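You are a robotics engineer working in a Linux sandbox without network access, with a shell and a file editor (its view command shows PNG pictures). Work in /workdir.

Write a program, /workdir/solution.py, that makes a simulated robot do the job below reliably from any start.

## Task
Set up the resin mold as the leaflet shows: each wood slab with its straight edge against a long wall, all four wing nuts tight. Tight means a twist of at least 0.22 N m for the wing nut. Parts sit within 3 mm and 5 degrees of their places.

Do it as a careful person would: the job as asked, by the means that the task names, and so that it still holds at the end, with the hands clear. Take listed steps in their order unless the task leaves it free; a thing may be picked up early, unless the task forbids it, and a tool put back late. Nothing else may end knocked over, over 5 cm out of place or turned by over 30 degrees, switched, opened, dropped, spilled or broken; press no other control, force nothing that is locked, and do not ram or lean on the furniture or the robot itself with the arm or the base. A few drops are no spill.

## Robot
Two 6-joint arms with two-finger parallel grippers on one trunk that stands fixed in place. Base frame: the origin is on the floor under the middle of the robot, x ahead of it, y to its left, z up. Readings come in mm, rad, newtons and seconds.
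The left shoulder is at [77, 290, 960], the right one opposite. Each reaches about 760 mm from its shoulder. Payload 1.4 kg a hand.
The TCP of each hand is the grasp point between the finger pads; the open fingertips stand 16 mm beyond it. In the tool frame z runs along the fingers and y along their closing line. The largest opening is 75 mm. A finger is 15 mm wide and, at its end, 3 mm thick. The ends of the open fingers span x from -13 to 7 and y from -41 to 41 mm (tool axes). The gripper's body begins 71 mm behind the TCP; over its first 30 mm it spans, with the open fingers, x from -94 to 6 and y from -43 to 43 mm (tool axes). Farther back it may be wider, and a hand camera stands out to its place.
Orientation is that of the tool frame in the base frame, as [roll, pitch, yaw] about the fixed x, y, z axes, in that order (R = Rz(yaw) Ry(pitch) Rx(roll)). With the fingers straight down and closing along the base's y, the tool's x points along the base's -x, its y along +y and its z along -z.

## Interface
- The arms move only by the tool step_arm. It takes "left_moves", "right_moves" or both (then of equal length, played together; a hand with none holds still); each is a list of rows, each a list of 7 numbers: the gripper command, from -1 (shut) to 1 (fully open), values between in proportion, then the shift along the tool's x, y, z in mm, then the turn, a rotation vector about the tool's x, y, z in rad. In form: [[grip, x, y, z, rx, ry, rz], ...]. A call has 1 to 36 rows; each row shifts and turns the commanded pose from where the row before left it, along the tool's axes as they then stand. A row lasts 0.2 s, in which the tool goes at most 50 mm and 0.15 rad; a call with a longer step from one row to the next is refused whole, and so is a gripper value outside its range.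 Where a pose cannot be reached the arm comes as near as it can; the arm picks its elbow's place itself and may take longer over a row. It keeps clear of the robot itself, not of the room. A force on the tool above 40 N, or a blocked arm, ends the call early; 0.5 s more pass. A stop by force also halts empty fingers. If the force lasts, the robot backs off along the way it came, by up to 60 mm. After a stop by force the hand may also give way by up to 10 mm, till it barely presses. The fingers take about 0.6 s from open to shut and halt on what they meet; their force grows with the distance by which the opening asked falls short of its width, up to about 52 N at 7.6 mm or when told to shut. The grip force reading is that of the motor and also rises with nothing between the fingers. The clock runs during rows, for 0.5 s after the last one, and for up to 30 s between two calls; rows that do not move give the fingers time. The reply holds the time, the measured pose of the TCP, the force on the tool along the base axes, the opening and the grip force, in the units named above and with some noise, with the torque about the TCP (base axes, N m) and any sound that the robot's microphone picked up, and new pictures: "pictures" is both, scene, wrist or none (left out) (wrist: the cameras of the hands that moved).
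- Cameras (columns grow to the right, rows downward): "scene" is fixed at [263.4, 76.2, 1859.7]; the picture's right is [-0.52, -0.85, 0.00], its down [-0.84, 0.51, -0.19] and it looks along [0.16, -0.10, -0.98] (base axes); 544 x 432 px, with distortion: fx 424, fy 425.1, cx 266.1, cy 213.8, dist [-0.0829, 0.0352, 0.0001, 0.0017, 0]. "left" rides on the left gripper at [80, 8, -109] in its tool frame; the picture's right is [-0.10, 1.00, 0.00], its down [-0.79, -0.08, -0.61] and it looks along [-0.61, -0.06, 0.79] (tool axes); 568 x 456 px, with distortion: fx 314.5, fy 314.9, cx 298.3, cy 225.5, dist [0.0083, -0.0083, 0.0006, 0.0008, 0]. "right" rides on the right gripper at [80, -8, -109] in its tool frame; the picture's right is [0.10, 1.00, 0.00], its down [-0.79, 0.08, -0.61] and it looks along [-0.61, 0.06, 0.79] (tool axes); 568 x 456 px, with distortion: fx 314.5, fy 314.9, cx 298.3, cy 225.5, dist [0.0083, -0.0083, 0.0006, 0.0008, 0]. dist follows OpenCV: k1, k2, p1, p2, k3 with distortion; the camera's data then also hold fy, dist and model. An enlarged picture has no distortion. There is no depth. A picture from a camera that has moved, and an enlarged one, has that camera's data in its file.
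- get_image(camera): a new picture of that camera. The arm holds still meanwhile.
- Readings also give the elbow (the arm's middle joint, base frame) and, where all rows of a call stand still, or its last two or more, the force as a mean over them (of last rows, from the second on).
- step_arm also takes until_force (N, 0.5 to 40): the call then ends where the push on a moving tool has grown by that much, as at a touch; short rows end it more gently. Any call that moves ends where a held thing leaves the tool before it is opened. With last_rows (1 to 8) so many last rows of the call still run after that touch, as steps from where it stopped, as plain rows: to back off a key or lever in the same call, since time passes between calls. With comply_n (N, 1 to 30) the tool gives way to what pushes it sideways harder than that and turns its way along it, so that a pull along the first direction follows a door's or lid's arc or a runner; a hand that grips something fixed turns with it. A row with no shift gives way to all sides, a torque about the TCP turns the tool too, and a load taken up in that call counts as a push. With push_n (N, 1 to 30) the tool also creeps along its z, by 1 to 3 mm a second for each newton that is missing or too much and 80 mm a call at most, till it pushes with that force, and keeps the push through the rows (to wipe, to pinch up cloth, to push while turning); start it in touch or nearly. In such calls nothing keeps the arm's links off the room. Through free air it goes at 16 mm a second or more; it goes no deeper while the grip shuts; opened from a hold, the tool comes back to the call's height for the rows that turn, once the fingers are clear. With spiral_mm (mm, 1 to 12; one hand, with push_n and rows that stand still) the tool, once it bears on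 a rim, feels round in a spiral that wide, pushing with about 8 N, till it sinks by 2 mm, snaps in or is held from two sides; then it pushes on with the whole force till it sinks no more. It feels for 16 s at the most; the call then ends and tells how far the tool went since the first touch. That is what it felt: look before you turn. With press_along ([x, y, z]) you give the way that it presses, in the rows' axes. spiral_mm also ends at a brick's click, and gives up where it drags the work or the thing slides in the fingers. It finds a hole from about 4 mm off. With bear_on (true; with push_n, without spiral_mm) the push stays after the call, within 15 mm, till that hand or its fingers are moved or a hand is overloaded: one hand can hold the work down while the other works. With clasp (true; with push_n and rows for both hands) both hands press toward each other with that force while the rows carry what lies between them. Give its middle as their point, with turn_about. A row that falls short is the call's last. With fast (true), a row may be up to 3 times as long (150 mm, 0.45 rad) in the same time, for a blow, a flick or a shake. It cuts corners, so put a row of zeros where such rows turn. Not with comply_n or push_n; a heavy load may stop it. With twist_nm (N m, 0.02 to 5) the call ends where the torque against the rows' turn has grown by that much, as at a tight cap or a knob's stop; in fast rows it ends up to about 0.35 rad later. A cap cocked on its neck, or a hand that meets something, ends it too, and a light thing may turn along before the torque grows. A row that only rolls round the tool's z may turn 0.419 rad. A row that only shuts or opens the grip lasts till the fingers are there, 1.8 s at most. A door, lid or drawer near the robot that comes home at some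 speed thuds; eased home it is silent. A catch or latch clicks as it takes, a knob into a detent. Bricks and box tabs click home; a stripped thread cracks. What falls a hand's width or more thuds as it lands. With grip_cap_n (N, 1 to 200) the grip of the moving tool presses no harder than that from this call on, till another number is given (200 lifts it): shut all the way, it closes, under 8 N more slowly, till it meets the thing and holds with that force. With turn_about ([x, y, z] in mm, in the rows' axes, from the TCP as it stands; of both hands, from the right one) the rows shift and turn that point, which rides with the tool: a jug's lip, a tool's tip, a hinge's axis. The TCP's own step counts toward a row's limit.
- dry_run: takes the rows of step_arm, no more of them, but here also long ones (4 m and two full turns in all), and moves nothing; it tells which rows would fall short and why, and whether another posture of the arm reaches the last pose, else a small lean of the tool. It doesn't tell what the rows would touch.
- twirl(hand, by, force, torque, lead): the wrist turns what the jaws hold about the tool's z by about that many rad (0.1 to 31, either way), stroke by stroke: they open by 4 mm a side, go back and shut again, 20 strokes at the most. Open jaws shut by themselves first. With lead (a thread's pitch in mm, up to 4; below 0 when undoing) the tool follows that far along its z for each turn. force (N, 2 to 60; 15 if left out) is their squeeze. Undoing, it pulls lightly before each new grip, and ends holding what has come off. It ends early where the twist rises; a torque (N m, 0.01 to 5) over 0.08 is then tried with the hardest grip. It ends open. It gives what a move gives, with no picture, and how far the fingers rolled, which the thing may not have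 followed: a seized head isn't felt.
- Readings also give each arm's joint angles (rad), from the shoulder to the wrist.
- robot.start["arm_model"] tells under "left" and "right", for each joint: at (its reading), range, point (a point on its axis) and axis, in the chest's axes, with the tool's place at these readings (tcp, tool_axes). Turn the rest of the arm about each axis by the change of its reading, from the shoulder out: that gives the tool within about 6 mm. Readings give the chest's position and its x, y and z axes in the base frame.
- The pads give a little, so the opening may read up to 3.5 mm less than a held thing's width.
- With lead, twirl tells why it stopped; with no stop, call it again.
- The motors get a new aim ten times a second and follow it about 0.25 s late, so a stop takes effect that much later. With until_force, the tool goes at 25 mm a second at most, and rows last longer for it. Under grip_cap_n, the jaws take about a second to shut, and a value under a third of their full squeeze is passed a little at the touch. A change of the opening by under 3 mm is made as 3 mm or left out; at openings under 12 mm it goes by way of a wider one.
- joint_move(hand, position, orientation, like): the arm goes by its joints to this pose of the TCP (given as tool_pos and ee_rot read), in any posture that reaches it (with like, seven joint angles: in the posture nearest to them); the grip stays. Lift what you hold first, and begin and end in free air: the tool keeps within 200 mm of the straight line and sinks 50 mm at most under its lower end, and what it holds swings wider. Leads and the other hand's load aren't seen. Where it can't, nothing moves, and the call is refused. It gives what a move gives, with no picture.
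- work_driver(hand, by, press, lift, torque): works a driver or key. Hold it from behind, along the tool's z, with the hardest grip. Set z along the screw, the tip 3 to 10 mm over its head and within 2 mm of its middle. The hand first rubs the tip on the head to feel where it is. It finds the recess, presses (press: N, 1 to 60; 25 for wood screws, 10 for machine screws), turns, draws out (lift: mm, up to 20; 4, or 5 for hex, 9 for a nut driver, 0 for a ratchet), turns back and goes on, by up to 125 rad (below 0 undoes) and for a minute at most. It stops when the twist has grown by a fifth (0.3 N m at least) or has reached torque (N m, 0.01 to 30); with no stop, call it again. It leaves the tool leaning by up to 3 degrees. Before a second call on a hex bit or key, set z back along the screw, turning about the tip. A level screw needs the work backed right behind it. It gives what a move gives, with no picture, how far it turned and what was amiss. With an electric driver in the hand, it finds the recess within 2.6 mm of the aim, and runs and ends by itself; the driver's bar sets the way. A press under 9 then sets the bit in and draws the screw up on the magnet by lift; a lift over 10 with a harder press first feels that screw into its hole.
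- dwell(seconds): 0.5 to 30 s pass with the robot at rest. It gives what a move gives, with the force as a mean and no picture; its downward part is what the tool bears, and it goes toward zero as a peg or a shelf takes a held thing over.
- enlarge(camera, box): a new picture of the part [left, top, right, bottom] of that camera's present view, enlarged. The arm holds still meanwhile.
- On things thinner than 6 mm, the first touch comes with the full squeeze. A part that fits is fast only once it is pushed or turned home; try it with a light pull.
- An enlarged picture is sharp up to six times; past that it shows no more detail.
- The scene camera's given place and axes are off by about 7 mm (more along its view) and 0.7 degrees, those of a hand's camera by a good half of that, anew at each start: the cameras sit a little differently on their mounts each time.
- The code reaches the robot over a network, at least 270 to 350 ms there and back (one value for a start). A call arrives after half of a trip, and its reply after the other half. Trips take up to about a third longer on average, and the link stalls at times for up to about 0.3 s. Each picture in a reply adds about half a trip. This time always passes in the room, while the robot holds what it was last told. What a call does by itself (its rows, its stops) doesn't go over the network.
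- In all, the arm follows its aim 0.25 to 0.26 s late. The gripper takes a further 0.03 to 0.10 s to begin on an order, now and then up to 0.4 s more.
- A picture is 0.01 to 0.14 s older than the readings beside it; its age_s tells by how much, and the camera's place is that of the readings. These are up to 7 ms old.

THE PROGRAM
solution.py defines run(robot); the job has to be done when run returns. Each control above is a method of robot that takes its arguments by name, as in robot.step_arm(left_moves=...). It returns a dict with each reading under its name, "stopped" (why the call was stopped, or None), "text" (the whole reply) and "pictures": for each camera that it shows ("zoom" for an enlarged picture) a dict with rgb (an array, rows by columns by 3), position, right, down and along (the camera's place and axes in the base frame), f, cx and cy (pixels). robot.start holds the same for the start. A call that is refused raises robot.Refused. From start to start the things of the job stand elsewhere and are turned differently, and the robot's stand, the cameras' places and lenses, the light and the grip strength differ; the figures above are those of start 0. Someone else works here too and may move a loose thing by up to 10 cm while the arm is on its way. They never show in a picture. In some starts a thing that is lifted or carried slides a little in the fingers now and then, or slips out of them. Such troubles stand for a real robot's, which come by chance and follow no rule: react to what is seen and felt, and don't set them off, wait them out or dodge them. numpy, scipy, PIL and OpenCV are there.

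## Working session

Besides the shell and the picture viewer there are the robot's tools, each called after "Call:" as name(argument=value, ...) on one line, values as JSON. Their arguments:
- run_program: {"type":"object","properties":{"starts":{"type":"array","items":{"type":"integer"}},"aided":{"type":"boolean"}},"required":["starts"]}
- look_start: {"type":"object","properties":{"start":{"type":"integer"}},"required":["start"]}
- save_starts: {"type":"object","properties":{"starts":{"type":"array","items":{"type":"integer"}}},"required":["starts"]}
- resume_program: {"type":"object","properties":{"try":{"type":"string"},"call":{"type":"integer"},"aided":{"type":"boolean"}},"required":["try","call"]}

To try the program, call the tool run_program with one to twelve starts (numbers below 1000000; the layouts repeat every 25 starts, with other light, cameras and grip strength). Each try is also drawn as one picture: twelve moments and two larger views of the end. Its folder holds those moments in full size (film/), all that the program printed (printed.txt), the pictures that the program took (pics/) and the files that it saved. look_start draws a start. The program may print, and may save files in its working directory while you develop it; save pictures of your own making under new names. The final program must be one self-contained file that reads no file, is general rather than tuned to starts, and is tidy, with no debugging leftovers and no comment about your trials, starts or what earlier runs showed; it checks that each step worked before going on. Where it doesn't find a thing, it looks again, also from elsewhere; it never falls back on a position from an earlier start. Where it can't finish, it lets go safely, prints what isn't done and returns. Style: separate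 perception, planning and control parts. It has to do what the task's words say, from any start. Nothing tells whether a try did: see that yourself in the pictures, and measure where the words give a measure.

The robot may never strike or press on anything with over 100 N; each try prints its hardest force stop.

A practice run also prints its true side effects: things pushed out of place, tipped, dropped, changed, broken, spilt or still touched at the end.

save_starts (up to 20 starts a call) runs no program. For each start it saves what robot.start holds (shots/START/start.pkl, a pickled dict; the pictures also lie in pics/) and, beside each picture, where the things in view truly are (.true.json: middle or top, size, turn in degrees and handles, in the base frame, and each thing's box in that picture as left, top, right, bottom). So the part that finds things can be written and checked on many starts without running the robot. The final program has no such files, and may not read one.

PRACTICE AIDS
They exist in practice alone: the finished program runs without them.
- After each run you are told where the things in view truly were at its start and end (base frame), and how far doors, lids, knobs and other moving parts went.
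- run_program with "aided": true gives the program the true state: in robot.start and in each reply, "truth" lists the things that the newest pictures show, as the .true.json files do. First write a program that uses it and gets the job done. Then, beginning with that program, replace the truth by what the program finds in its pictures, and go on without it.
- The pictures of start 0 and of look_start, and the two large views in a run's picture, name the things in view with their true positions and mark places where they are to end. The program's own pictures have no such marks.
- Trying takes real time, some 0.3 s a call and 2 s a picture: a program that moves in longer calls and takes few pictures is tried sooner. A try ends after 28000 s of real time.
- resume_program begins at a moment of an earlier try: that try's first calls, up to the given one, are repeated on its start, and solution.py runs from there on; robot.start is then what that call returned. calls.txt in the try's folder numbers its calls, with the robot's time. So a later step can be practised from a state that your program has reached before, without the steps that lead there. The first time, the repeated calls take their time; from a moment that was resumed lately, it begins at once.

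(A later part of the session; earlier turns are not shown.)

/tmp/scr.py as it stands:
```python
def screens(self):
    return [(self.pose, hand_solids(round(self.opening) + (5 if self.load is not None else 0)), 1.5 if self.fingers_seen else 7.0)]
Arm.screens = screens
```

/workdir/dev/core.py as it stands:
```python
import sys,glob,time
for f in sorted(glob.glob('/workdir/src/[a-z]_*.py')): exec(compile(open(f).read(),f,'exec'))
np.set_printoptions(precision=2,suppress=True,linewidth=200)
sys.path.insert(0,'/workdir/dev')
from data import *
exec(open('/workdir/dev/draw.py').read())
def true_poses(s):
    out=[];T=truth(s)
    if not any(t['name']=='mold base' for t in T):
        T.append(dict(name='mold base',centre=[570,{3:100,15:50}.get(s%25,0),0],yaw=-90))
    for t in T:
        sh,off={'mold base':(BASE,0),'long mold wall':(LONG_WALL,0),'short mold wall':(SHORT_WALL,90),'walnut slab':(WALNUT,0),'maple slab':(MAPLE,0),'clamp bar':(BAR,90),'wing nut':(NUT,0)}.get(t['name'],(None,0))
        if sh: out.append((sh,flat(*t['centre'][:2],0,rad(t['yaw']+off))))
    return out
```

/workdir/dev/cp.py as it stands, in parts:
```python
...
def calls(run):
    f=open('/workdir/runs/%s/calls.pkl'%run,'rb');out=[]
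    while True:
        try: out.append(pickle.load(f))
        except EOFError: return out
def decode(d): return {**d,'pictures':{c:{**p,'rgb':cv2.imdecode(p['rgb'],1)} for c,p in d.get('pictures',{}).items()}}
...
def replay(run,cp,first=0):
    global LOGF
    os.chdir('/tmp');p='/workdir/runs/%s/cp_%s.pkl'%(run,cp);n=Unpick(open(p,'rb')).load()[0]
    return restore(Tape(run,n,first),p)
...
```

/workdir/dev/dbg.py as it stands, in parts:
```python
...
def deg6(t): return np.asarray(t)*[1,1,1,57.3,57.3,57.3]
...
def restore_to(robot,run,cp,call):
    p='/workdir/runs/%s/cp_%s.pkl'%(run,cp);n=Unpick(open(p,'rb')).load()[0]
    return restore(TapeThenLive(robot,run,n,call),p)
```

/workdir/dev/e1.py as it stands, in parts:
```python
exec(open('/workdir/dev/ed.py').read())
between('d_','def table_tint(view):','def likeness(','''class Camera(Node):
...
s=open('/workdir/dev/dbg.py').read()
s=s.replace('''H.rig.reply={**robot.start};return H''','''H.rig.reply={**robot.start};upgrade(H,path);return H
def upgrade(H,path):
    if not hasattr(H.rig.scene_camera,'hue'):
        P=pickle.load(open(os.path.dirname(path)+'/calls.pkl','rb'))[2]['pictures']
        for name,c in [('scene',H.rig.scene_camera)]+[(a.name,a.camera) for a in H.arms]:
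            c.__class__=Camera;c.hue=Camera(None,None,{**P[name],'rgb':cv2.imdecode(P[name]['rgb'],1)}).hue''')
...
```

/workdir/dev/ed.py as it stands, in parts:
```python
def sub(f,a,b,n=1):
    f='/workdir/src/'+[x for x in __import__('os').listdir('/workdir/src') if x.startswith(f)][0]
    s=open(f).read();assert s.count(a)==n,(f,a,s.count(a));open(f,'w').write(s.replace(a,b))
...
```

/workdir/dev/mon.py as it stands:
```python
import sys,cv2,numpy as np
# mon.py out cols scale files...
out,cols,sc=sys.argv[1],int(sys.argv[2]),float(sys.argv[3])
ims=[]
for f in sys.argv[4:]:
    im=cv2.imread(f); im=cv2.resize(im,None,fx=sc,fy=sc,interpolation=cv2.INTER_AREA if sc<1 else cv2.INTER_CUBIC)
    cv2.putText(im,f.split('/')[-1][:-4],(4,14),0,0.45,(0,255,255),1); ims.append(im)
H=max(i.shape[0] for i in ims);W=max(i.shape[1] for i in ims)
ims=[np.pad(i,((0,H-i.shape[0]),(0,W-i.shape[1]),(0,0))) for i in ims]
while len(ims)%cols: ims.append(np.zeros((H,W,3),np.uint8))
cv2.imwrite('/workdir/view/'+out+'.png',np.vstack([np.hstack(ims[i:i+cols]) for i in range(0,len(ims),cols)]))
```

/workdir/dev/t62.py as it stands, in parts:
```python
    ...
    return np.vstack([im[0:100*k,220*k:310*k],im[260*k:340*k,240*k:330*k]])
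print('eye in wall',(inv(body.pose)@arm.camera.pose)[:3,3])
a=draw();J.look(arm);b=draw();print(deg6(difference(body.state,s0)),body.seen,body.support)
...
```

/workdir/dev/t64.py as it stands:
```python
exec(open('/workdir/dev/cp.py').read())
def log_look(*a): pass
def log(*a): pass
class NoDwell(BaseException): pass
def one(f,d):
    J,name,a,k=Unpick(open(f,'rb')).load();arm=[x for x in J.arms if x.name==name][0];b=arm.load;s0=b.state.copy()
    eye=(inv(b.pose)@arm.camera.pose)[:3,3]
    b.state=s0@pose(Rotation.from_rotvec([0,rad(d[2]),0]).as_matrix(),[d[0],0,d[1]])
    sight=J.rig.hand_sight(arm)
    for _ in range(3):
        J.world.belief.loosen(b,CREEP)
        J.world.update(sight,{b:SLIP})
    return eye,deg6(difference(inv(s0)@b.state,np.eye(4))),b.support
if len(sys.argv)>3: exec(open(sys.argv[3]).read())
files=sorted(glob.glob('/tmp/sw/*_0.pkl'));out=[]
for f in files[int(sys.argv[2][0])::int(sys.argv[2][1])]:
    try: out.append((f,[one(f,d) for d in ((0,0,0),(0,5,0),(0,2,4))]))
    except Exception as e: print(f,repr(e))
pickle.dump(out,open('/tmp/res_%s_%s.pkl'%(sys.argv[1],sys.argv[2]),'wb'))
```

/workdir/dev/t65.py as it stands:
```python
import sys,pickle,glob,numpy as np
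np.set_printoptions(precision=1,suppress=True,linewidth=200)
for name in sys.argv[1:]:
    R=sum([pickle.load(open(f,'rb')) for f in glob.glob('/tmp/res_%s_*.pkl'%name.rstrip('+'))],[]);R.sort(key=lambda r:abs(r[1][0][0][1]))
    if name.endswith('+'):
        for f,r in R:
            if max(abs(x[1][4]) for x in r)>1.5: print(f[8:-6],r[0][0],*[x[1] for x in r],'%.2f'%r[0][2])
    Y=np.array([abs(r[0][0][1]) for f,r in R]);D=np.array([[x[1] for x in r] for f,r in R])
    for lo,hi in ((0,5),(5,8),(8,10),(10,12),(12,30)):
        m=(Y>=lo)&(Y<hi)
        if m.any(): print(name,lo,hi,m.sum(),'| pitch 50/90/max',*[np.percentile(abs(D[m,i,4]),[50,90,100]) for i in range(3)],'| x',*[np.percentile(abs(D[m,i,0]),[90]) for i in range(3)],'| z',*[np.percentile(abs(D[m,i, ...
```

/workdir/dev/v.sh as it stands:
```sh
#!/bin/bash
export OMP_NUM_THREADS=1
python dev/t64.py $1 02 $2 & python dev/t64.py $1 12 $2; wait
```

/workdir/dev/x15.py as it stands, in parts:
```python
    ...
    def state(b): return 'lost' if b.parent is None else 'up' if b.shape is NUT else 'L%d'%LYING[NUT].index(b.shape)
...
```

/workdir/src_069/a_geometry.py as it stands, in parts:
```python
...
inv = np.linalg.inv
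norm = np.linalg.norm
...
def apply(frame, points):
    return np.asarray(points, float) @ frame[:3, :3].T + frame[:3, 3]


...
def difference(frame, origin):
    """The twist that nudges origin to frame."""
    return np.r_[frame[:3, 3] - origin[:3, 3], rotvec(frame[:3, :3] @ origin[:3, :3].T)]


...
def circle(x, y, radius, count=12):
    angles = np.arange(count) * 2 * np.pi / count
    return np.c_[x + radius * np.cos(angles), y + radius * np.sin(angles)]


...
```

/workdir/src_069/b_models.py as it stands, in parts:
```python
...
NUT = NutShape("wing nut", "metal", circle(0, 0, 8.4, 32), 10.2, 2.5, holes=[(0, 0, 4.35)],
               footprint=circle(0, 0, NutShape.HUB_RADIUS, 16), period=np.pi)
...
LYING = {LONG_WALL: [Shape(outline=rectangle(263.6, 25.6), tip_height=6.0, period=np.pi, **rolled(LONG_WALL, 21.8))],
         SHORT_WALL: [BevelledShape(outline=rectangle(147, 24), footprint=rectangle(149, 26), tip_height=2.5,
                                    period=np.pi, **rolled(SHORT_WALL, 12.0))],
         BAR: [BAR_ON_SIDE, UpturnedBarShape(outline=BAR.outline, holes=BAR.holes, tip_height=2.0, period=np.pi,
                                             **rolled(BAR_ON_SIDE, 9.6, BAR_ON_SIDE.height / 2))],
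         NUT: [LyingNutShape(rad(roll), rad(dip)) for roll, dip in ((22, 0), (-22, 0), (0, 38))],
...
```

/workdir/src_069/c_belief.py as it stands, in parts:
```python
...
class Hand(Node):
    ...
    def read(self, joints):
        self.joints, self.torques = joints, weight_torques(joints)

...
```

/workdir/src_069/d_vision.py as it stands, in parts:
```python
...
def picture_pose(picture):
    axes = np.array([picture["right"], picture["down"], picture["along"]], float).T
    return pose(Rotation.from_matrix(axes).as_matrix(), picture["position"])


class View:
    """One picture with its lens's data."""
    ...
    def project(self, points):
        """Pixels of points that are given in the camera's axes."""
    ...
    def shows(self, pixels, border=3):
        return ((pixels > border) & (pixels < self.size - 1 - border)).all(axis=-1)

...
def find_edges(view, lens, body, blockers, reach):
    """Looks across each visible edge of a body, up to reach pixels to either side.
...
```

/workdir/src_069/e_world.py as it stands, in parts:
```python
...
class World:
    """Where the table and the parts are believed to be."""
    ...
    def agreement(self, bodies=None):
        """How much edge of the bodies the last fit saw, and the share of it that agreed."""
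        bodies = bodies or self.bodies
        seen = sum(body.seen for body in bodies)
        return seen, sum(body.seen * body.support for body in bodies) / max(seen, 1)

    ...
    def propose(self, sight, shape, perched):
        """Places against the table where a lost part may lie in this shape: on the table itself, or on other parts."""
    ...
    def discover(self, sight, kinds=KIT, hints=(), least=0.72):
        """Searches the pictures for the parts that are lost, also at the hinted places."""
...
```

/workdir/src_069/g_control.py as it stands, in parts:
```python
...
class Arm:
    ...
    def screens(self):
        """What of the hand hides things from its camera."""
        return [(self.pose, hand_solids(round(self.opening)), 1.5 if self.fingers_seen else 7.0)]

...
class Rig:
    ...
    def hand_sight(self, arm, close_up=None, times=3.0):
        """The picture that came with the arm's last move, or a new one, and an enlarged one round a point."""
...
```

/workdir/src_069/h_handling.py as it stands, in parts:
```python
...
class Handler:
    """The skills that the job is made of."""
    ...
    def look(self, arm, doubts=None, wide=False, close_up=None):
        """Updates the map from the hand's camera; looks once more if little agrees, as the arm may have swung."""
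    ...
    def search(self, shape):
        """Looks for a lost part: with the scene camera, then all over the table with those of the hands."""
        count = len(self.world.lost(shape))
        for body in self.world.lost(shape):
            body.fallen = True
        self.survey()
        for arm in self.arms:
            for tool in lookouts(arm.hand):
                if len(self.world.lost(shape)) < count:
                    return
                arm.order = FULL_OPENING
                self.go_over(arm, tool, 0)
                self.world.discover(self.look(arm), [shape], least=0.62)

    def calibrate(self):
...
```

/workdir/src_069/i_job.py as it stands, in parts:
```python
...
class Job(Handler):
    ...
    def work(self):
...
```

```bash
cd /workdir; sed -n 183,333p src/e_world.py; grep -n "def lookouts" -A12 src/f_planning.py
```

```text
        return missing

    def sharpest(self, sight, body):
        """The most enlarged of the views that show the body's middle."""
        local = apply(inv(sight.camera.pose), body.pose[:3, 3] + UP * body.shape.height)
        return max(sight.views, key=lambda view: view.focal[0] * view.shows(view.project(local), 10))

    def align_wings(self, sight, nut):
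        """Turns a nut about its axis to where its wings show best."""
        local, lens, blockers, view = nut.state, sight.camera.pose, self.blockers(sight, nut), self.sharpest(sight, nut)
        turns, scores = rad(np.arange(0, 180, 6)), []
        for turn in turns:
            nut.state = local @ flat(0, 0, 0, turn)
            scores.append(edge_score(view, lens, nut, blockers, 1.5) @ [1, -0.1])
        nut.state = local @ flat(0, 0, 0, turns[np.argmax(scores)])

    def match_nut(self, sight, nut, heights=(0,)):
        """Places against the table, so many mm over a nut's, in which its edges lie best on those of a close-up."""
        turn, shift = match_edges(self.sharpest(sight, nut), sight.camera.pose, nut, 14)
        frame = inv(self.table.pose) @ shifted(nut.pose, shift) @ flat(0, 0, 0, turn)
        ray = (inv(self.table.pose) @ sight.camera.pose - frame)[:3, 3]
        return [shifted(frame, ray * ((nut.state - frame)[2, 3] + height) / ray[2]) for height in heights]

    def try_place(self, sight, body, shape, place):
        """Fits a lost body, in this shape, from a proposed place; returns how well it agrees, and where."""
        before, nut, body.shape = self.belief.save(), shape.kind is NUT, shape
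        self.perch(body, place, 8, 15 if nut else 4)
        blockers, lens, fill = self.blockers(sight, body), sight.camera.pose, 1.0
        views = [self.sharpest(sight, body)] if nut else sight.views[1:] or sight.views
        grain = norm((body.pose - lens)[:3, 3]) / views[0].focal[0]
        if shape in LYING[NUT] and grain < 0.35:
            self.perch(body, self.match_nut(sight, body)[0], 2, 4)
            fit(self.belief, views, sight.camera, [body], lambda: blockers, (12, 7))
        elif shape in LYING[NUT]:
            frames = [body.pose @ flat(0, 0, 0, turn) for turn in rad(np.arange(0, 360, 12))]
            frame, fill = match_silhouette(views[0], lens, sight.table, shape.extras, frames)
            self.perch(body, inv(self.table.pose) @ frame, 1, 5)
        else:
            fit(self.belief, views, sight.camera, [body], lambda: blockers, (8, 4))
            self.belief.loosen(body, on_plane(2, 10) if nut else on_plane(4, 2))
        if shape is NUT:
            self.align_wings(sight, body)
        fit(self.belief, views, sight.camera, [body], lambda: blockers, (4, 2.5) if nut else (6, 4, 2.5))
        log('      try', shape.name, shape is shape.kind, deg6(difference(place, np.eye(4))), deg6(difference(body.state, np.eye(4))), '%.0f %.2f %.2f' % (body.seen, body.support, fill))
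        quality = body.support * min(1, body.seen / min(0.35 * len(shape.rim) + 4, 120), 0.4 + fill)
        unlikely = abs(place[2, 3]) > 3 if nut else shape is not shape.kind
        unclear = grain > 1.7 if nut else shape is LONG_WALL and self.facing(sight, body) < 1
        quality, place = quality - shape.lookalike * unlikely - unclear, body.state
        self.belief.restore(before)
        self.lose(body)
        return quality, shape, place

    def propose(self, sight, shape, perched):
        """Places against the table where a lost part may lie in this shape: on the table itself, or on other parts."""
        eye, level = sight.camera.pose[:3, 3], self.level + max(shape.height, 10)
        covers = [(body.pose, body.shape.solids, 0) for body in self.known()
                  if not perched or body.shape.colour == shape.colour]
        top = TopView(sight.views, sight.camera.pose, sight.screens() + self.furniture() + covers, level,
                      WORK_AREA, 1.0 if shape is NUT else 2.0)
        top.keep_within(self.outline)
        count = len(self.lost(shape.kind)) + 2 + 2 * (shape.kind is NUT) + 2 * perched
        spots = (propose_nuts if shape is NUT else propose_long)(top, shape, sight.table, count, perched)
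        if not perched:
            return [flat(x, y, 0, yaw) for x, y, yaw in spots]
        relief, places = Relief(self), []
        for x, y, yaw in spots:
            rests = {height: relief.resting(shape, *([x, y] + (eye[:2] - [x, y]) * height / (eye[2] - level)), yaw)
                     for height in range(0, 56, 5)}
            places.append(cheapest((abs(place[2, 3] - height), place) for height, place in rests.items()))
        return [place for place in places if place[2, 3] > 3]

    def find_again(self, sight, body):
        """Searches the pictures for a loose part that does not show where it was believed to be."""
        hints = self.match_nut(sight, body, (-3.5, 0, 3.5)) if body.shape.kind is NUT else []
        self.lose(body)
        self.discover(sight, [body.shape], hints, 0.62)
        self.refine(sight, (4, 2.5))
        if body.shape in LYING[NUT] and body.state[2, 3] < 5:
            self.lay(body, body.pose)

    def discover(self, sight, kinds=KIT, hints=(), least=0.72):
        """Searches the pictures for the parts that are lost, also at the hinted places."""
        for kind in kinds:
            lost = sorted(self.lost(kind), key=lambda body: body.fallen)
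            if not lost:
                continue
            fits, fallen = [], lost[-1].fallen
            for shape in [kind] + LYING.get(kind, []) * fallen:
                places = [*hints, *self.propose(sight, shape, perched=False)]
                if fallen:
                    places += self.propose(sight, shape, perched=True)
                turns = [0] if kind is NUT else np.arange(0, shape.period - 0.1, np.pi)
                fits += [self.try_place(sight, lost[0], shape, place @ flat(0, 0, 0, turn))
                         for place in places for turn in turns]
            for quality, shape, place in sorted(fits, key=lambda entry: -entry[0]):
                if lost and quality > least:
                    lost[-1].shape = shape
                    self.perch(lost[-1], place, 6, 3)
                    log('   found', shape.name, shape is kind, '%.2f' % quality, deg6(difference(place, np.eye(4))), self.overlaps(lost[-1]))
                    if self.overlaps(lost[-1]):
                        self.lose(lost[-1])
                    else:
                        lost.pop()
            if kind is BASE and self.known(BASE):
                self.refine(sight)
                if self.base.pose[0, 1] < 0:
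                    self.base.state = self.base.state @ flat(0, 0, 0, np.pi)
                if self.leaflet is None:
                    self.find_leaflet(sight)

    def find_leaflet(self, sight):
        """The leaflet leans on its stand behind the base's first place: finds the outline of its grey sheet."""
        view, lens, half = sight.views[0], inv(sight.camera.pose), LEAFLET_WIDTH / 2
        grey = likeness(tint(cv2.blur(view.rgb, (2, 2))), "paper", sight.table)
        rim, ways = along_line([(half, 0), (half, LEAFLET_HEIGHT), (-half, LEAFLET_HEIGHT), (-half, 0), (half, 0)], 20)
        inward = ways[:, ::-1] * [-1, 1]
        bands = np.array([rim + 6 * inward, rim - 6 * inward]) @ [[0, 1, 0], [LEAFLET_SLOPE, 0, 1]]

        def contrast(frame):
            pixels = view.project(apply(lens @ frame, bands)).astype(np.float32)
            inner, outer = cv2.remap(grey, pixels, None, cv2.INTER_LINEAR)
            return (inner - 0.7 * outer).mean()

        x, y = self.base.pose[:2, 3]
        self.leaflet = max((flat(x + dx, y + dy, self.level, rad(yaw)) for dx in range(112, 190, 6)
                            for dy in range(-140, 141, 6) for yaw in range(-6, 7, 2)), key=contrast)

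    def find_outline(self, sight):
        top = TopView(sight.views, sight.camera.pose, [], self.level, WORK_AREA, 2.0)
        self.outline = table_outline(top, sight.table)

    def on_table(self, points):
        """How far inside the table's edges each point is."""
        outline = self.outline.astype(np.float32)
        return np.array([cv2.pointPolygonTest(outline, (float(x), float(y)), True) for x, y, *_ in points])

    def furniture(self):
        """The leaflet on its stand, as blockers."""
        if self.leaflet is None:
            return []
        ys = (-LEAFLET_WIDTH / 2 - 8, LEAFLET_WIDTH / 2 + 8)
        steps = [Solid(box((0.85 * LEAFLET_SLOPE * z - 5, LEAFLET_DEPTH), ys, (0, z + 30)))
                 for z in np.arange(0, LEAFLET_HEIGHT, 30)]
        return [(self.leaflet, steps, 0.0)]

    def overlaps(self, body):
        inner = apply(body.pose, body.shape.face * [1, 1, 0] + [0, 0, 1.5])
        return any((other.shape.solids[0].distance(apply(inv(other.pose), inner)) < -1).mean() > 0.1
                   for other in self.known() if other is not body)


51:def lookouts(hand):
52-    """Poses from which the hand's camera sees, by turns, all of the table that the arm can reach."""
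53-    for (radius, lean), azimuth in itertools.product(((390, 5), (240, -10)), rad([-40, -5, 30, 65])):
54-        way = np.sign(hand.foot[1, 3]) * azimuth
55-        point = (*(hand.foot[:2, 3] + radius * np.array([np.cos(way), np.sin(way)])), TABLE_HEIGHT + 190)
56-        yield hanging(hand, point, rad(lean))
57-
58-
59-def hover(hand, relief, points, tool, least, margin=12):
60-    """The lowest pose over the given one in which the points, in the tool's axes, are well clear."""
61-    for height in np.arange(least, 200, 10):
62-        above = drawn_in(hand, raised(tool, height))
63-        if above is not None and relief.clearance(apply(above, points), margin) > 10:
```

```bash
cd /workdir; ls runs/069_start273/ ; ls runs/069_start273/pics | wc -l; ls runs/069_start270/pics | head -30 | tr '\n' ' '; sed -n 1,80p dev/cp.py
```

```text
calls.pkl
calls.txt
cp_00.pkl
cp_01.pkl
cp_02.pkl
cp_03.pkl
cp_04.pkl
cp_05.pkl
cp_06.pkl
cp_07.pkl
cp_08.pkl
cp_09.pkl
cp_10.pkl
cp_11.pkl
cp_12.pkl
cp_13.pkl
cp_14.pkl
cp_15.pkl
film
film.png
log.txt
ov
pics
printed.txt
solution.py
664
000_left.json 000_left.png 000_right.json 000_right.png 000_scene.json 000_scene.png 004_scene.json 004_scene.png 005_scene.json 005_scene.png 006_zoom.json 006_zoom.png 007_zoom.json 007_zoom.png 008_zoom.json 008_zoom.png 009_zoom.json 009_zoom.png 010_left.json 010_left.png 012_left.json 012_left.png 013_left.json 013_left.png 015_left.json 015_left.png 017_left.json 017_left.png 020_right.json 020_right.png # offline: load a checkpoint
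exec(open('/workdir/dev/core.py').read())
import os;os.chdir('/tmp')
exec(open('/workdir/dev/dbg.py').read())
os.chdir('/workdir')
def load(run,cp): return Unpick(open('/workdir/runs/%s/cp_%s.pkl'%(run,cp),'rb')).load()[1]
def calls(run):
    f=open('/workdir/runs/%s/calls.pkl'%run,'rb');out=[]
    while True:
        try: out.append(pickle.load(f))
        except EOFError: return out
def decode(d): return {**d,'pictures':{c:{**p,'rgb':cv2.imdecode(p['rgb'],1)} for c,p in d.get('pictures',{}).items()}}
class Tape:
    Refused=KeyError
    def __init__(s,run,n,first=0): s.c=calls(run);s.i=n-first;s.start=decode(s.c[s.i][2])
    def __getattr__(s,name):
        def f(**k):
            s.i+=1;n,kk,d=s.c[s.i];assert n==name,(n,name);return decode(d)
        return f
def replay(run,cp,first=0):
    global LOGF
    os.chdir('/tmp');p='/workdir/runs/%s/cp_%s.pkl'%(run,cp);n=Unpick(open(p,'rb')).load()[0]
    return restore(Tape(run,n,first),p)
def marks(W,sight,v,k=4,bodies=None):
    im=cv2.resize(v.rgb.astype(np.uint8),None,fx=k,fy=k,interpolation=cv2.INTER_CUBIC);lens=sight.camera.pose
    zoom=v.focal[0]/sight.views[0].focal[0]
    for b in bodies or W.known():
        e=find_edges(v,lens,b,W.blockers(sight,b),np.ceil(2.5*zoom))
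        if e is None: continue
        P,ac,fo,me,w=e;px=v.project(apply(inv(lens)@b.pose,P));er=(px*ac).sum(1,keepdims=True)-fo
        ok=((abs(er)<.6+.5*zoom)&(me>.04)).any(1)
        for p,o in zip(px,ok): cv2.circle(im,(int(round(p[0]*k+(k-1)/2)),int(round(p[1]*k+(k-1)/2))),2,(0,255,0) if o else (255,0,0),-1)
    return im
```

```bash
cd /workdir; cat dev/mk.py; ls -t dev/x*.py | head -3; cat $(ls -t dev/x*.py | head -1); cat dev/full.py; grep -n "def restore" -A14 dev/dbg.py; grep -n "def checkpoint" -A10 dev/dbg.py; sed -n 412,470p runs/069_start273/calls.txt | cut -c1-100 | tr '\n' ';' | cut -c1-2500; grep -n "checkpoint" runs/069_start273/log.txt | tail -5
```

```text
import sys,glob
src=''.join(open(f).read() for f in sorted(glob.glob('/workdir/src/[a-z]_*.py')))
for f in sys.argv[1:]: src+='\n'+open('/workdir/dev/'+f).read()
open('/workdir/solution.py','w').write(src.rstrip()+'\n');compile(src,'s','exec')
dev/x19.py
dev/x17.py
dev/x18.py
def run(robot):
    J=restore(robot,'/workdir/runs/066_start190/cp_01.pkl');W=J.world
    for a in J.arms: a.note_readings()
    J.arms[0].order=J.arms[0].opening
    W.lose(max(W.loose(LONG_WALL),key=lambda b:b.pose[1,3]),fallen=True)
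    steps=list(J.steps())
    for i in range(1,2):
        J.done=i;checkpoint(J,'%02d'%i);log('STEP',i)
        if not J.persist(steps[i][1]): print('failed',i,J.trouble);break
def run(robot):
    try: Job(Recorder(robot)).work()
    except SystemExit: pass
45:def restore(robot,path):
46-    R=Recorder(robot);n,H=Unpick(open(path,'rb')).load();R.n=n;H.rig.reply={**robot.start};upgrade(H,path);return H
47-def upgrade(H,path):
48-    if not hasattr(H.rig.scene_camera,'hue'):
49-        P=pickle.load(open(os.path.dirname(path)+'/calls.pkl','rb'))[2]['pictures']
50-        for name,c in [('scene',H.rig.scene_camera)]+[(a.name,a.camera) for a in H.arms]:
51-            c.__class__=Camera;c.hue=Camera(None,None,{**P[name],'rgb':cv2.imdecode(P[name]['rgb'],1)}).hue
52-class TapeThenLive:
53-    """recorded replies up to a call, then the live robot"""
54-    def __init__(s,robot,run,first,last):
55-        s.r=robot;s.Refused=robot.Refused;s.i=first;s.last=last;s.c={};f=open('/workdir/runs/%s/calls.pkl'%run,'rb')
56-        for i in range(last+1):
57-            x=pickle.load(f)
58-            if i>=first: s.c[i]=x
59-        s.start=s.decode(s.c[first][2])
--
67:def restore_to(robot,run,cp,call):
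68-    p='/workdir/runs/%s/cp_%s.pkl'%(run,cp);n=Unpick(open(p,'rb')).load()[0]
69-    return restore(TapeThenLive(robot,run,n,call),p)
43:def checkpoint(H,name):
44-    Pick(open('cp_%s.pkl'%name,'wb')).dump((REC.n,H));log('checkpoint',name)
45-def restore(robot,path):
46-    R=Recorder(robot);n,H=Unpick(open(path,'rb')).load();R.n=n;H.rig.reply={**robot.start};upgrade(H,path);return H
47-def upgrade(H,path):
48-    if not hasattr(H.rig.scene_camera,'hue'):
49-        P=pickle.load(open(os.path.dirname(path)+'/calls.pkl','rb'))[2]['pictures']
50-        for name,c in [('scene',H.rig.scene_camera)]+[(a.name,a.camera) for a in H.arms]:
51-            c.__class__=Camera;c.hue=Camera(None,None,{**P[name],'rgb':cv2.imdecode(P[name]['rgb'],1)}).hue
52-class TapeThenLive:
53-    """recorded replies up to a call, then the live robot"""
412 1195.2 s step_arm;413 1196.2 s step_arm;414 1197.5 s step_arm;415 1199.2 s step_arm;416 1203.0 s step_arm;417 1203.3 s get_image;418 1203.9 s enlarge;419 1204.4 s enlarge;420 1205.0 s enlarge;421 1205.5 s enlarge;422 1222.5 s get_image;423 1223.0 s enlarge;424 1223.6 s enlarge;425 1224.1 s enlarge;426 1224.7 s enlarge;427 1242.7 s step_arm;428 1251.6 s step_arm;429 1259.2 s step_arm;430 1266.7 s step_arm;431 1275.4 s step_arm;432 1284.2 s step_arm;433 1293.2 s step_arm;434 1300.5 s step_arm;435 1306.7 s step_arm;436 1310.9 s step_arm;437 1321.8 s step_arm;438 1333.4 s step_arm;439 1346.0 s step_arm;440 1354.7 s step_arm;441 1364.6 s step_arm;442 1377.0 s step_arm;443 1389.2 s step_arm;444 1397.8 s step_arm;445 1398.9 s step_arm;446 1400.5 s step_arm;447 1402.7 s step_arm;448 1403.1 s get_image;449 1403.6 s enlarge;450 1404.2 s enlarge;451 1404.7 s enlarge;452 1405.2 s enlarge;453 1420.1 s get_image;454 1420.7 s enlarge;455 1421.2 s enlarge;456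 1421.8 s enlarge;457 1422.3 s enlarge;458 1439.5 s step_arm;459 1447.6 s step_arm;460 1454.1 s step_arm;461 1461.4 s step_arm;462 1470.1 s step_arm;463 1478.5 s step_arm;464 1487.2 s step_arm;465 1494.2 s step_arm;466 1500.5 s step_arm;467 1504.6 s step_arm;468 1514.1 s step_arm;469 1528.1 s step_arm;470 1539.5 s step_arm;
266:201 checkpoint 11
314:263 checkpoint 12
363:320 checkpoint 13
439:403 checkpoint 14
2895:658 checkpoint 15
```

```bash
cd /workdir; ls runs/069_start273/pics | awk -F_ '$1>=417 && $1<=445' | grep png | tr '\n' ' '; python dev/mon.py s273 4 0.8 $(ls runs/069_start273/pics/4{18,19,20,21}_zoom.png runs/069_start273/pics/4{36,37,38,39,40,41,42,43}_right.png runs/069_start273/pics/56[4-6]*.png 2>/dev/null)
```

```text
424_right.png 425_zoom.png 434_right.png 435_zoom.png 444_right.png 445_zoom.png 
```

View /workdir/view/s273.png

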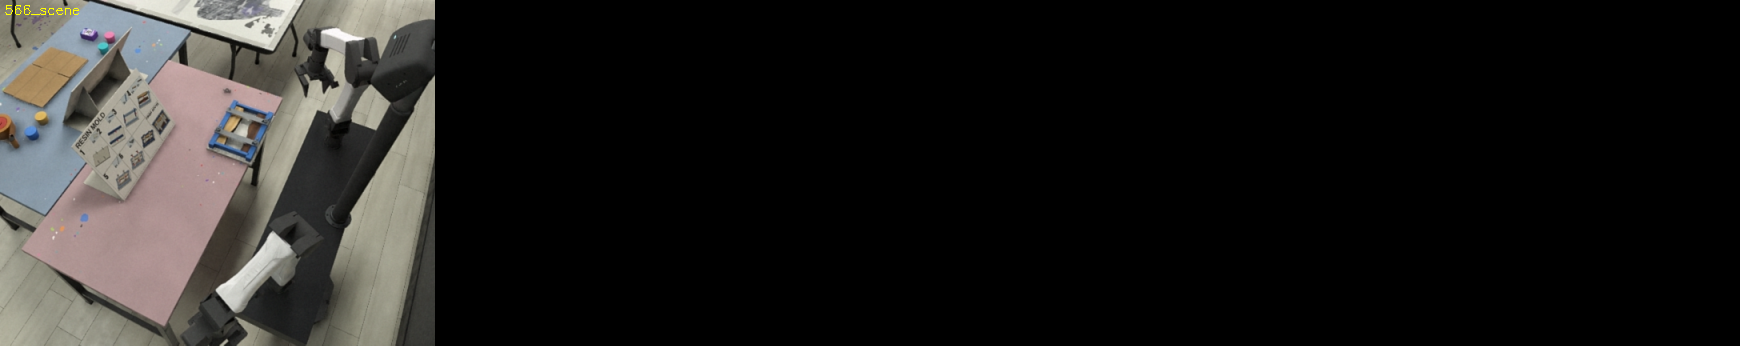

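```bash
cd /workdir; cat > dev/t67.py <<'EOF'
exec(open('/workdir/dev/cp.py').read())
C=calls('069_start273');ims=[]
for n in (418,419,420,421,436,437,440,468):
    d=decode(C[n][2])
    for c,p in d['pictures'].items():
        v=View(p);px=v.project(apply(inv(picture_pose(p)),np.array([579.,-477,748])))
        print(n,c,px,v.focal,norm(np.array(p['position'])-[579,-477,748])/v.focal[0])
        if v.shows(px,-20):
            ims.append(cv2.resize(cv2.getRectSubPix(p['rgb'],(120,120),tuple(px)),None,fx=3.5,fy=3.5,interpolation=cv2.INTER_CUBIC))
cv2.imwrite('/workdir/view/z.png',np.hstack(ims)[:,:,::-1])
EOF
python dev/t67.py
```

```text
418 zoom [438.4  83.9] [1394.5 1394.5] 1.3035545786501568
419 zoom [493.4   4.5] [1394.5 1394.5] 1.3035545786501568
420 zoom [-89.4   7.7] [1377.2 1377.2] 1.3199294655298022
421 zoom [ 629.3 -405.1] [1369.4 1369.4] 1.3274476850647317
436 right [-161.5  -78.2] [314.5 314.9] 1.754995873095622
437 right [ 89.3 176.5] [314.5 314.9] 1.3026853957289828
440 right [-173.2  177.2] [314.5 314.9] 1.8161575709849727
468 right [ 90.5 181. ] [314.5 314.9] 1.303805373650373
```

View /workdir/view/z.png

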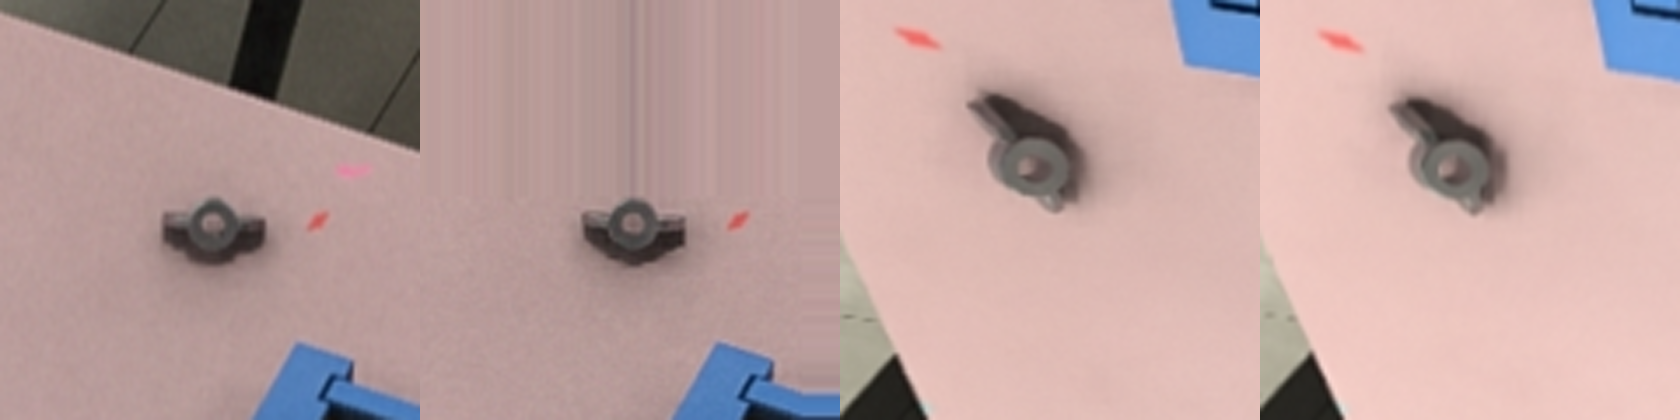

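```bash
cd /workdir; grep -n "def enlarged" -A10 src/g_control.py; python - <<'EOF'
exec(open('/workdir/dev/ed.py').read())
sub('h', '''                self.world.discover(self.look(arm), [shape], least=0.62)
''', '''                self.scan(arm, shape)

    def scan(self, arm, shape):
        """Searches what the hand's camera sees for a lost part; for a nut, with a close-up of the likeliest place."""
        world, sight = self.world, self.look(arm)
        places = world.propose(sight, LYING[NUT][0], perched=False) if shape is NUT else []
        if places:
            sight = self.rig.hand_sight(arm, (world.table.pose @ places[0])[:3, 3], times=5)
        world.discover(sight, [shape], least=0.62)
''')
EOF
cat > dev/x20.py <<'EOF'
def run(robot):
    J=restore_to(robot,'069_start273','14',426)
    J.work()
EOF
python dev/mk.py dbg.py x20.py; sed -n 59,66p dev/dbg.py
```

```text
206:    def enlarged(self, camera, view, centre, times):
207-        """An enlarged picture round a pixel of the camera's whole view."""
208-        size = view.size / times
209-        corner = np.clip(centre - size / 2, 0, view.size - size)
210-        window = [int(value) for value in (*corner, *(corner + size))]
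211-        return View(self.robot.enlarge(camera=camera, box=window)["pictures"]["zoom"])
212-
213-    def scene_sight(self, area=None, grain=1.1):
214-        """The scene camera's picture, with enlarged ones of about grain mm a pixel that cover the area's points."""
215-        view = self.picture("scene")
216-        screens = [screen for arm in self.arms for screen in arm.body_screens()]
        s.start=s.decode(s.c[first][2])
    def decode(s,d): return {**d,'pictures':{c:{**p,'rgb':cv2.imdecode(p['rgb'],1)} for c,p in d.get('pictures',{}).items()}}
    def __getattr__(s,name):
        def f(**k):
            s.i+=1
            if s.i>s.last: return getattr(s.r,name)(**k)
            assert s.c[s.i][0]==name;return s.decode(s.c[s.i][2])
        return f
```

Call:
resume_program(try="069_start273", call=426)

```text
start 273: the program ran to its end; ended at 1666 s after 115 calls; force stops 0; side effects: none; picture: runs/070_start273/film.png
truly, at the start (base frame, mm): long mold wall middle [515.0, 197.0, 753.0], turned -179.0 degrees; short mold wall middle [413.0, 70.0, 753.0], turned 157.0 degrees; walnut slab middle [565.0, -207.0, 749.0], turned 6.0 degrees; clamp bar middle [465.0, 298.0, 749.0], turned 91.0 degrees; long mold wall middle [555.0, 255.0, 753.0], turned 1.0 degrees; short mold wall middle [380.0, -139.0, 753.0], turned -14.0 degrees; maple slab middle [646.0, -288.0, 749.0], turned -1.0 degrees; clamp bar middle [542.0, 448.0, 749.0], turned -176.0 degrees; wing nut middle [557.0, -414.0, 750.0], turned -62.0 degrees; wing nut middle [459.0, -459.0, 750.0], turned 119.0 degrees; wing nut middle [615.0, -439.0, 750.0], turned -92.0 degrees; wing nut middle [695.0, -421.0, 750.0], turned -161.0 degrees; mold base middle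 [570.0, 0.0, 772.0], turned -90.0 degrees
truly, at the end (base frame, mm): long mold wall middle [641.0, 0.0, 768.0], turned 93.0 degrees; short mold wall middle [553.0, 112.0, 768.0], turned 93.0 degrees; walnut slab middle [513.0, -8.0, 764.0], turned -87.0 degrees; clamp bar middle [556.0, 57.0, 782.0], turned 93.0 degrees; long mold wall middle [478.0, -8.0, 768.0], turned -87.0 degrees; short mold wall middle [564.0, -120.0, 768.0], turned -87.0 degrees; maple slab middle [606.0, -2.0, 764.0], turned 93.0 degrees; clamp bar middle [562.0, -65.0, 782.0], turned 93.0 degrees; wing nut middle [481.0, -68.0, 801.0], turned -132.0 degrees; wing nut middle [475.0, 52.0, 801.0], turned -110.0 degrees; wing nut middle [637.0, 60.0, 801.0], turned -114.0 degrees; wing nut middle [643.0, -60.0, 801.0], turned -129.0 degrees
```

```bash
cd /workdir; grep -v "look\|stroke\|twist" runs/070_start273/log.txt | awk '$1>426' | awk '!/try/ || $(NF-1)>0.62' | cut -c1-170 | head -50; cat > dev/t68.py <<'EOF'
exec(open('/workdir/dev/cp.py').read())
J=replay('069_start270','03');W=J.world
class Stop(BaseException): pass
old=Handler.look
def spy(self,arm,*a,**k):
    if REC.n>=104: raise Stop(arm)
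    return old(self,arm,*a,**k)
Handler.look=spy
try: J.work()
except Stop as s: arm=s.args[0]
Handler.look=old;os.chdir('/tmp')
body=arm.load;s0=body.state.copy()
sight=J.rig.hand_sight(arm);v=sight.views[0]
def draw():
    k=2.5;im=cv2.resize(v.rgb.astype(np.uint8),None,fx=k,fy=k,interpolation=cv2.INTER_CUBIC)
    e=find_edges(v,arm.camera.pose,body,sight.screens(),3);T=inv(arm.camera.pose)@body.pose
    for p in v.project(apply(T,e[0])): cv2.circle(im,(int(round(p[0]*k+(k-1)/2)),int(round(p[1]*k+(k-1)/2))),1,(255,0,0),-1)
    return im[:,400:1100]
print('eye in wall',(inv(body.pose)@arm.camera.pose)[:3,3])
ref=World.refine
def r2(self,*a,**k):
    o=ref(self,*a,**k);print('refine',deg6(difference(body.state,s0)),body.seen,body.support,self.agreement());return o
World.refine=r2
a=draw();J.look(arm);b=draw();print(deg6(difference(body.state,s0)),body.seen,body.support)
cv2.imwrite('/workdir/view/z.png',np.hstack([a,b])[:,:,::-1])
EOF
python dev/t68.py
```

```text
444       try wing nut False [ 514.  -136.    14.6    0.     0.    90. ] [ 512.8 -146.5   14.3    1.     0.1   66.2] 23 0.73 0.36
444       try wing nut False [ 438.  -187.9   14.6    0.     0.   135. ] [ 441.  -165.6   14.1   -0.4   -1.2  -92.9] 8 0.66 0.02
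446       try wing nut False [ 572. -544.    0.    0.    0.   75.] [ 558.9 -555.4   -0.    -0.    -0.     3.3] 18 0.73 0.37
446       try wing nut False [ 401.7 -181.7   14.6    0.     0.    90. ] [ 414.1 -156.7   15.8    1.5    0.4 -150.5] 40 0.69 0.22
446       try wing nut False [ 580. -474.    0.    0.    0.   90.] [ 579.1 -478.7   -0.    -0.    -0.   -68.4] 243 0.89 1.00
446       try wing nut False [ 437.7 -246.1   14.6    0.     0.     0. ] [ 455.8 -259.2   15.     2.3   -0.2  180. ] 8 0.78 0.01
446    found wing nut False 0.89 [ 579.1 -478.7   -0.    -0.    -0.   -68.4] False
446 plan wing nut right False 9.9 [ 579.1 -478.7] [ 512. -490.]
449   over [ 0.9  0.5 -1.5  0.1  0.3 -0. ]
450   lower [-0.2 -1.  -1.5  0.1  0.2 -0.2]
451   shut 13.7 36.0 [ 23.5 -23.5  87.8]
454   held [ 0.   0.2 -1.   0.1  0.2 -0. ]
457   down [-3.6  1.7 -1.2  0.   0.7  0.1]
464       try wing nut False [ 504.7 -491.5   -3.5    0.     0.   112. ] [ 510.7 -491.    -2.3    1.6    3.2 -107.6] 298 0.83 1.00
464    found wing nut False 0.72 [ 510.7 -491.    -2.3    1.6    3.2 -107.6] False
464 plan wing nut right True 5.8 [ 510.8 -490.9] [ 490. -490.]
467   over [-0.6  0.3 -1.   0.2  0.2 -0.1]
468   lower [ 1.  -0.6 -0.1  0.2  0.1 -0.1]
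470   shut 37.7 36.0 [13.  21.9  2.5]
471   held [ 2.4 -0.4 -2.6 -0.2 -0.2  0.2]
474   down [-2.5  0.2  0.1  0.   0.6 -0.3]
478 plan wing nut right True 0.2 [ 475.9 -495.1] [ 504.6 -335.7]
481   over [-0.8 -0.6 -1.3  0.2  0.3  0.1]
482   lower [ 2.4 -0.5  2.7 -0.2 -0.5  0. ]
483   shut 16.6 17.8 [  0.   0. 180.]
484   held [-1.6 -0.1 -3.   0.  -0.3 -0.2]
486   line [-0.6 -1.6 -0.9 -0.5 -0.3  0.4]
487   line [-0.5 -1.2 -3.  -0.2 -0.3  0.1]
488   line [ 0.3 -0.9  0.2 -0.2 -0.1  0. ]
489   work [-1.4 -0.8 -5.7 -0.2  0.5  0.2]
492   nut seen 8.4 359.2 0.8
502   nut seen 6.1 360.2 1.0
511   nut seen 3.7 235.4 0.9
518    text: stopped in row 8 (right hand): the torque grew by the amount asked; the commanded pose is now the measured one
524   nut seen 1.5 285.1 0.9
524 checkpoint 15
524 STEP 15 putting the mold back
526   over [ 0.5  1.1  1.5  0.1 -0.1 -0.1]
527   lower [ 1.  -0.7  0.5  0.  -0.2 -0.1]
528   tow [143.  276.7] 9.0 [-0.4 -0.2 -0.  -1. ]
529   tow [116.5 219.3] 8.6 [-0.9 -0.1 -0.2 -2.2]
530   tow [ 92.6 166.4] 8.9 [-1.2  0.4 -0.7 -2.4]
531   tow [ 70.  114.4] 9.3 [-1.5  0.7 -0.7 -2.7]
532   tow [46.  61.1] 9.5 [-1.9  0.7 -0.6 -2.8]
533   tow [18.8 11.1] 10.0 [-1.8  0.6 -0.4 -1.6]
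534   tow [5.1 2.2] 10.6 [-2.1  0.8  0.1 -1.6]
537   towed [-9.7 -3.8  0.8  0.   0.   2.9]
eye in wall [-78.5  13.3 132.3]
refine [ 0.  -0.1 -0.1  0.  -0.   0. ] 120.70333989039065 0.49812443527737305 (np.float64(470.48798318504384), np.float64(0.8678852352289893))
refine [ 0.  -0.1 -0.1  0.  -0.   0. ] 120.69982634942755 0.4981240300898941 (np.float64(470.483255871787), np.float64(0.8678875585613308))
refine [-0.7  0.8  8.   0.8 -0.3  0.2] 126.5425839434892 0.8949911765738491 (np.float64(475.5228500771632), np.float64(0.9687324450591555))
[-0.7  0.8  8.   0.8 -0.3  0.2] 126.5425839434892 0.8949911765738491
```

View /workdir/view/z.png

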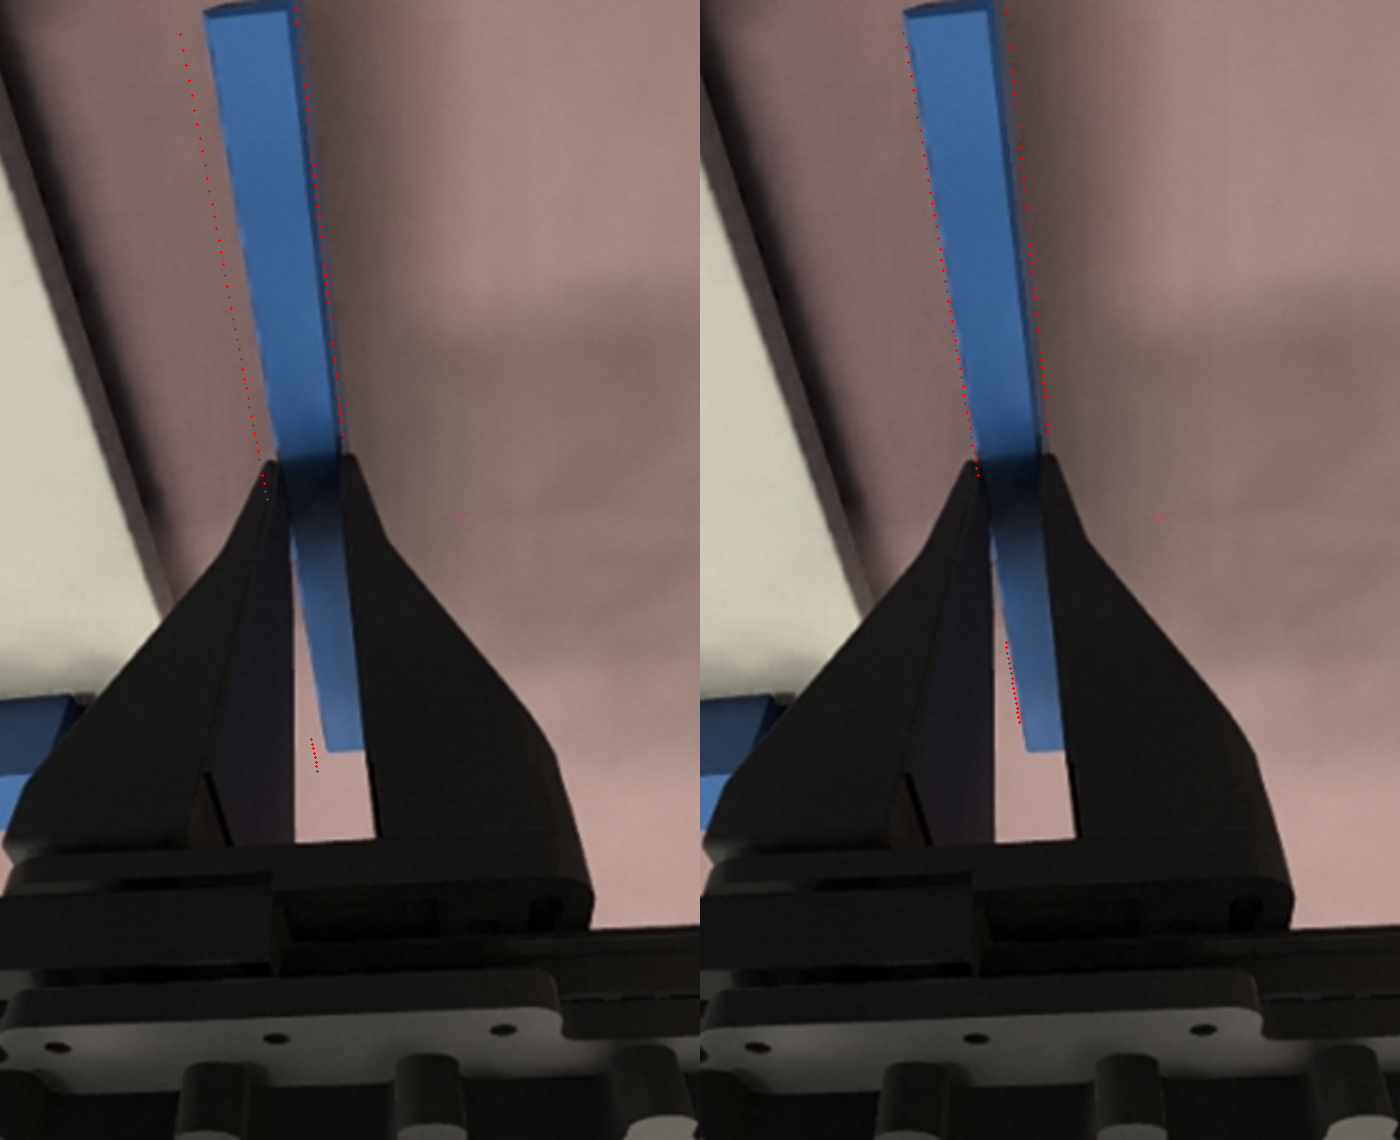

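```bash
cd /workdir; for g in 5 7; do sed "s/(5 if/($g if/" /tmp/scr.py > /tmp/scr$g.py; sed "s#^print('eye in wall'#exec(open('/tmp/scr$g.py').read());sight.screens=arm.screens;print('eye in wall'#" dev/t68.py > /tmp/t68b.py; echo "J.look(arm);J.look(arm)" >> /tmp/t68b.py; sed -i "s/^a=draw();/J.rig.hand_sight=lambda *a,**k: sight\na=draw();/" /tmp/t68b.py; python /tmp/t68b.py | cut -c1-90; done; dev/v.sh R /tmp/scr7.py; python dev/t65.py R
```

```text
eye in wall [-78.5  13.3 132.3]
refine [-0.1  0.7  0.8  0.3 -1.3  1. ] 158.54842162226328 0.38375461075356204 (np.float64(
refine [-0.1  0.7  0.8  0.3 -1.3  1. ] 158.53265737107895 0.3823639150867796 (np.float64(5
refine [5.5 0.7 9.6 0.7 1.7 0.4] 153.9153803583938 0.8806948488772027 (np.float64(498.3335
[5.5 0.7 9.6 0.7 1.7 0.4] 153.9153803583938 0.8806948488772027
refine [ 5.8  0.6 10.2  0.8  1.   0.3] 156.45645624152198 0.9060119329408387 (np.float64(5
refine [ 6.   0.6 10.6  0.8  0.5  0.2] 156.061293619788 0.9326982361797314 (np.float64(500
eye in wall [-78.5  13.3 132.3]
refine [-0.1  0.7  0.8  0.3 -0.8  0.6] 160.57924477701033 0.2853720458727 (np.float64(503.
refine [-0.1  0.7  0.9  0.3 -1.3  0.9] 160.81753895120633 0.38538189247355586 (np.float64(
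refine [5.7 0.7 9.7 0.7 1.5 0.4] 158.17840658250915 0.9067239579778031 (np.float64(501.102
[5.7 0.7 9.7 0.7 1.5 0.4] 158.17840658250915 0.9067239579778031
refine [ 5.9  0.6 10.2  0.8  0.8  0.2] 157.85107722248557 0.933325476835317 (np.float64(50
refine [ 6.1  0.6 10.6  0.8  0.4  0.2] 157.9375639623591 0.9276900608206617 (np.float64(50
R 0 5 18 | pitch 50/90/max [0.2 0.6 0.7] [0.2 0.6 0.8] [0.2 0.6 1.2] | x [1.1] [1.5] [1.2] | z [0.5 1.2] [0.5 1.3] [0.7 1.3] | roll [0.  0.1] sup 0.97
R 5 8 65 | pitch 50/90/max [0.3 0.9 3.1] [0.6 1.2 3.5] [0.5 1.2 4.1] | x [1.4] [1.6] [1.6] | z [0.5 1.3] [0.8 2.5] [0.6 1.4] | roll [0.1 0.4] sup 0.97
R 8 10 36 | pitch 50/90/max [0.2 0.8 1.2] [1.  1.5 2.1] [0.9 2.  2.3] | x [0.8] [1.3] [1.1] | z [0.3 0.7] [1.9 2.9] [0.9 1.6] | roll [0.2 0.4] sup 0.95
R 10 12 21 | pitch 50/90/max [0.3 0.8 1. ] [1.4 1.9 1.9] [1.5 2.2 2.7] | x [1.] [1.2] [1.5] | z [0.2 0.7] [2.5 4. ] [1.4 1.8] | roll [0.1 0.2] sup 0.94
R 12 30 11 | pitch 50/90/max [0.1 0.4 0.9] [0.3 0.7 1.1] [1.6 2.2 2.4] | x [0.8] [0.8] [0.5] | z [0.2 0.9] [4.  4.1] [1.6 1.7] | roll [0.1 0.1] sup 0.96
```

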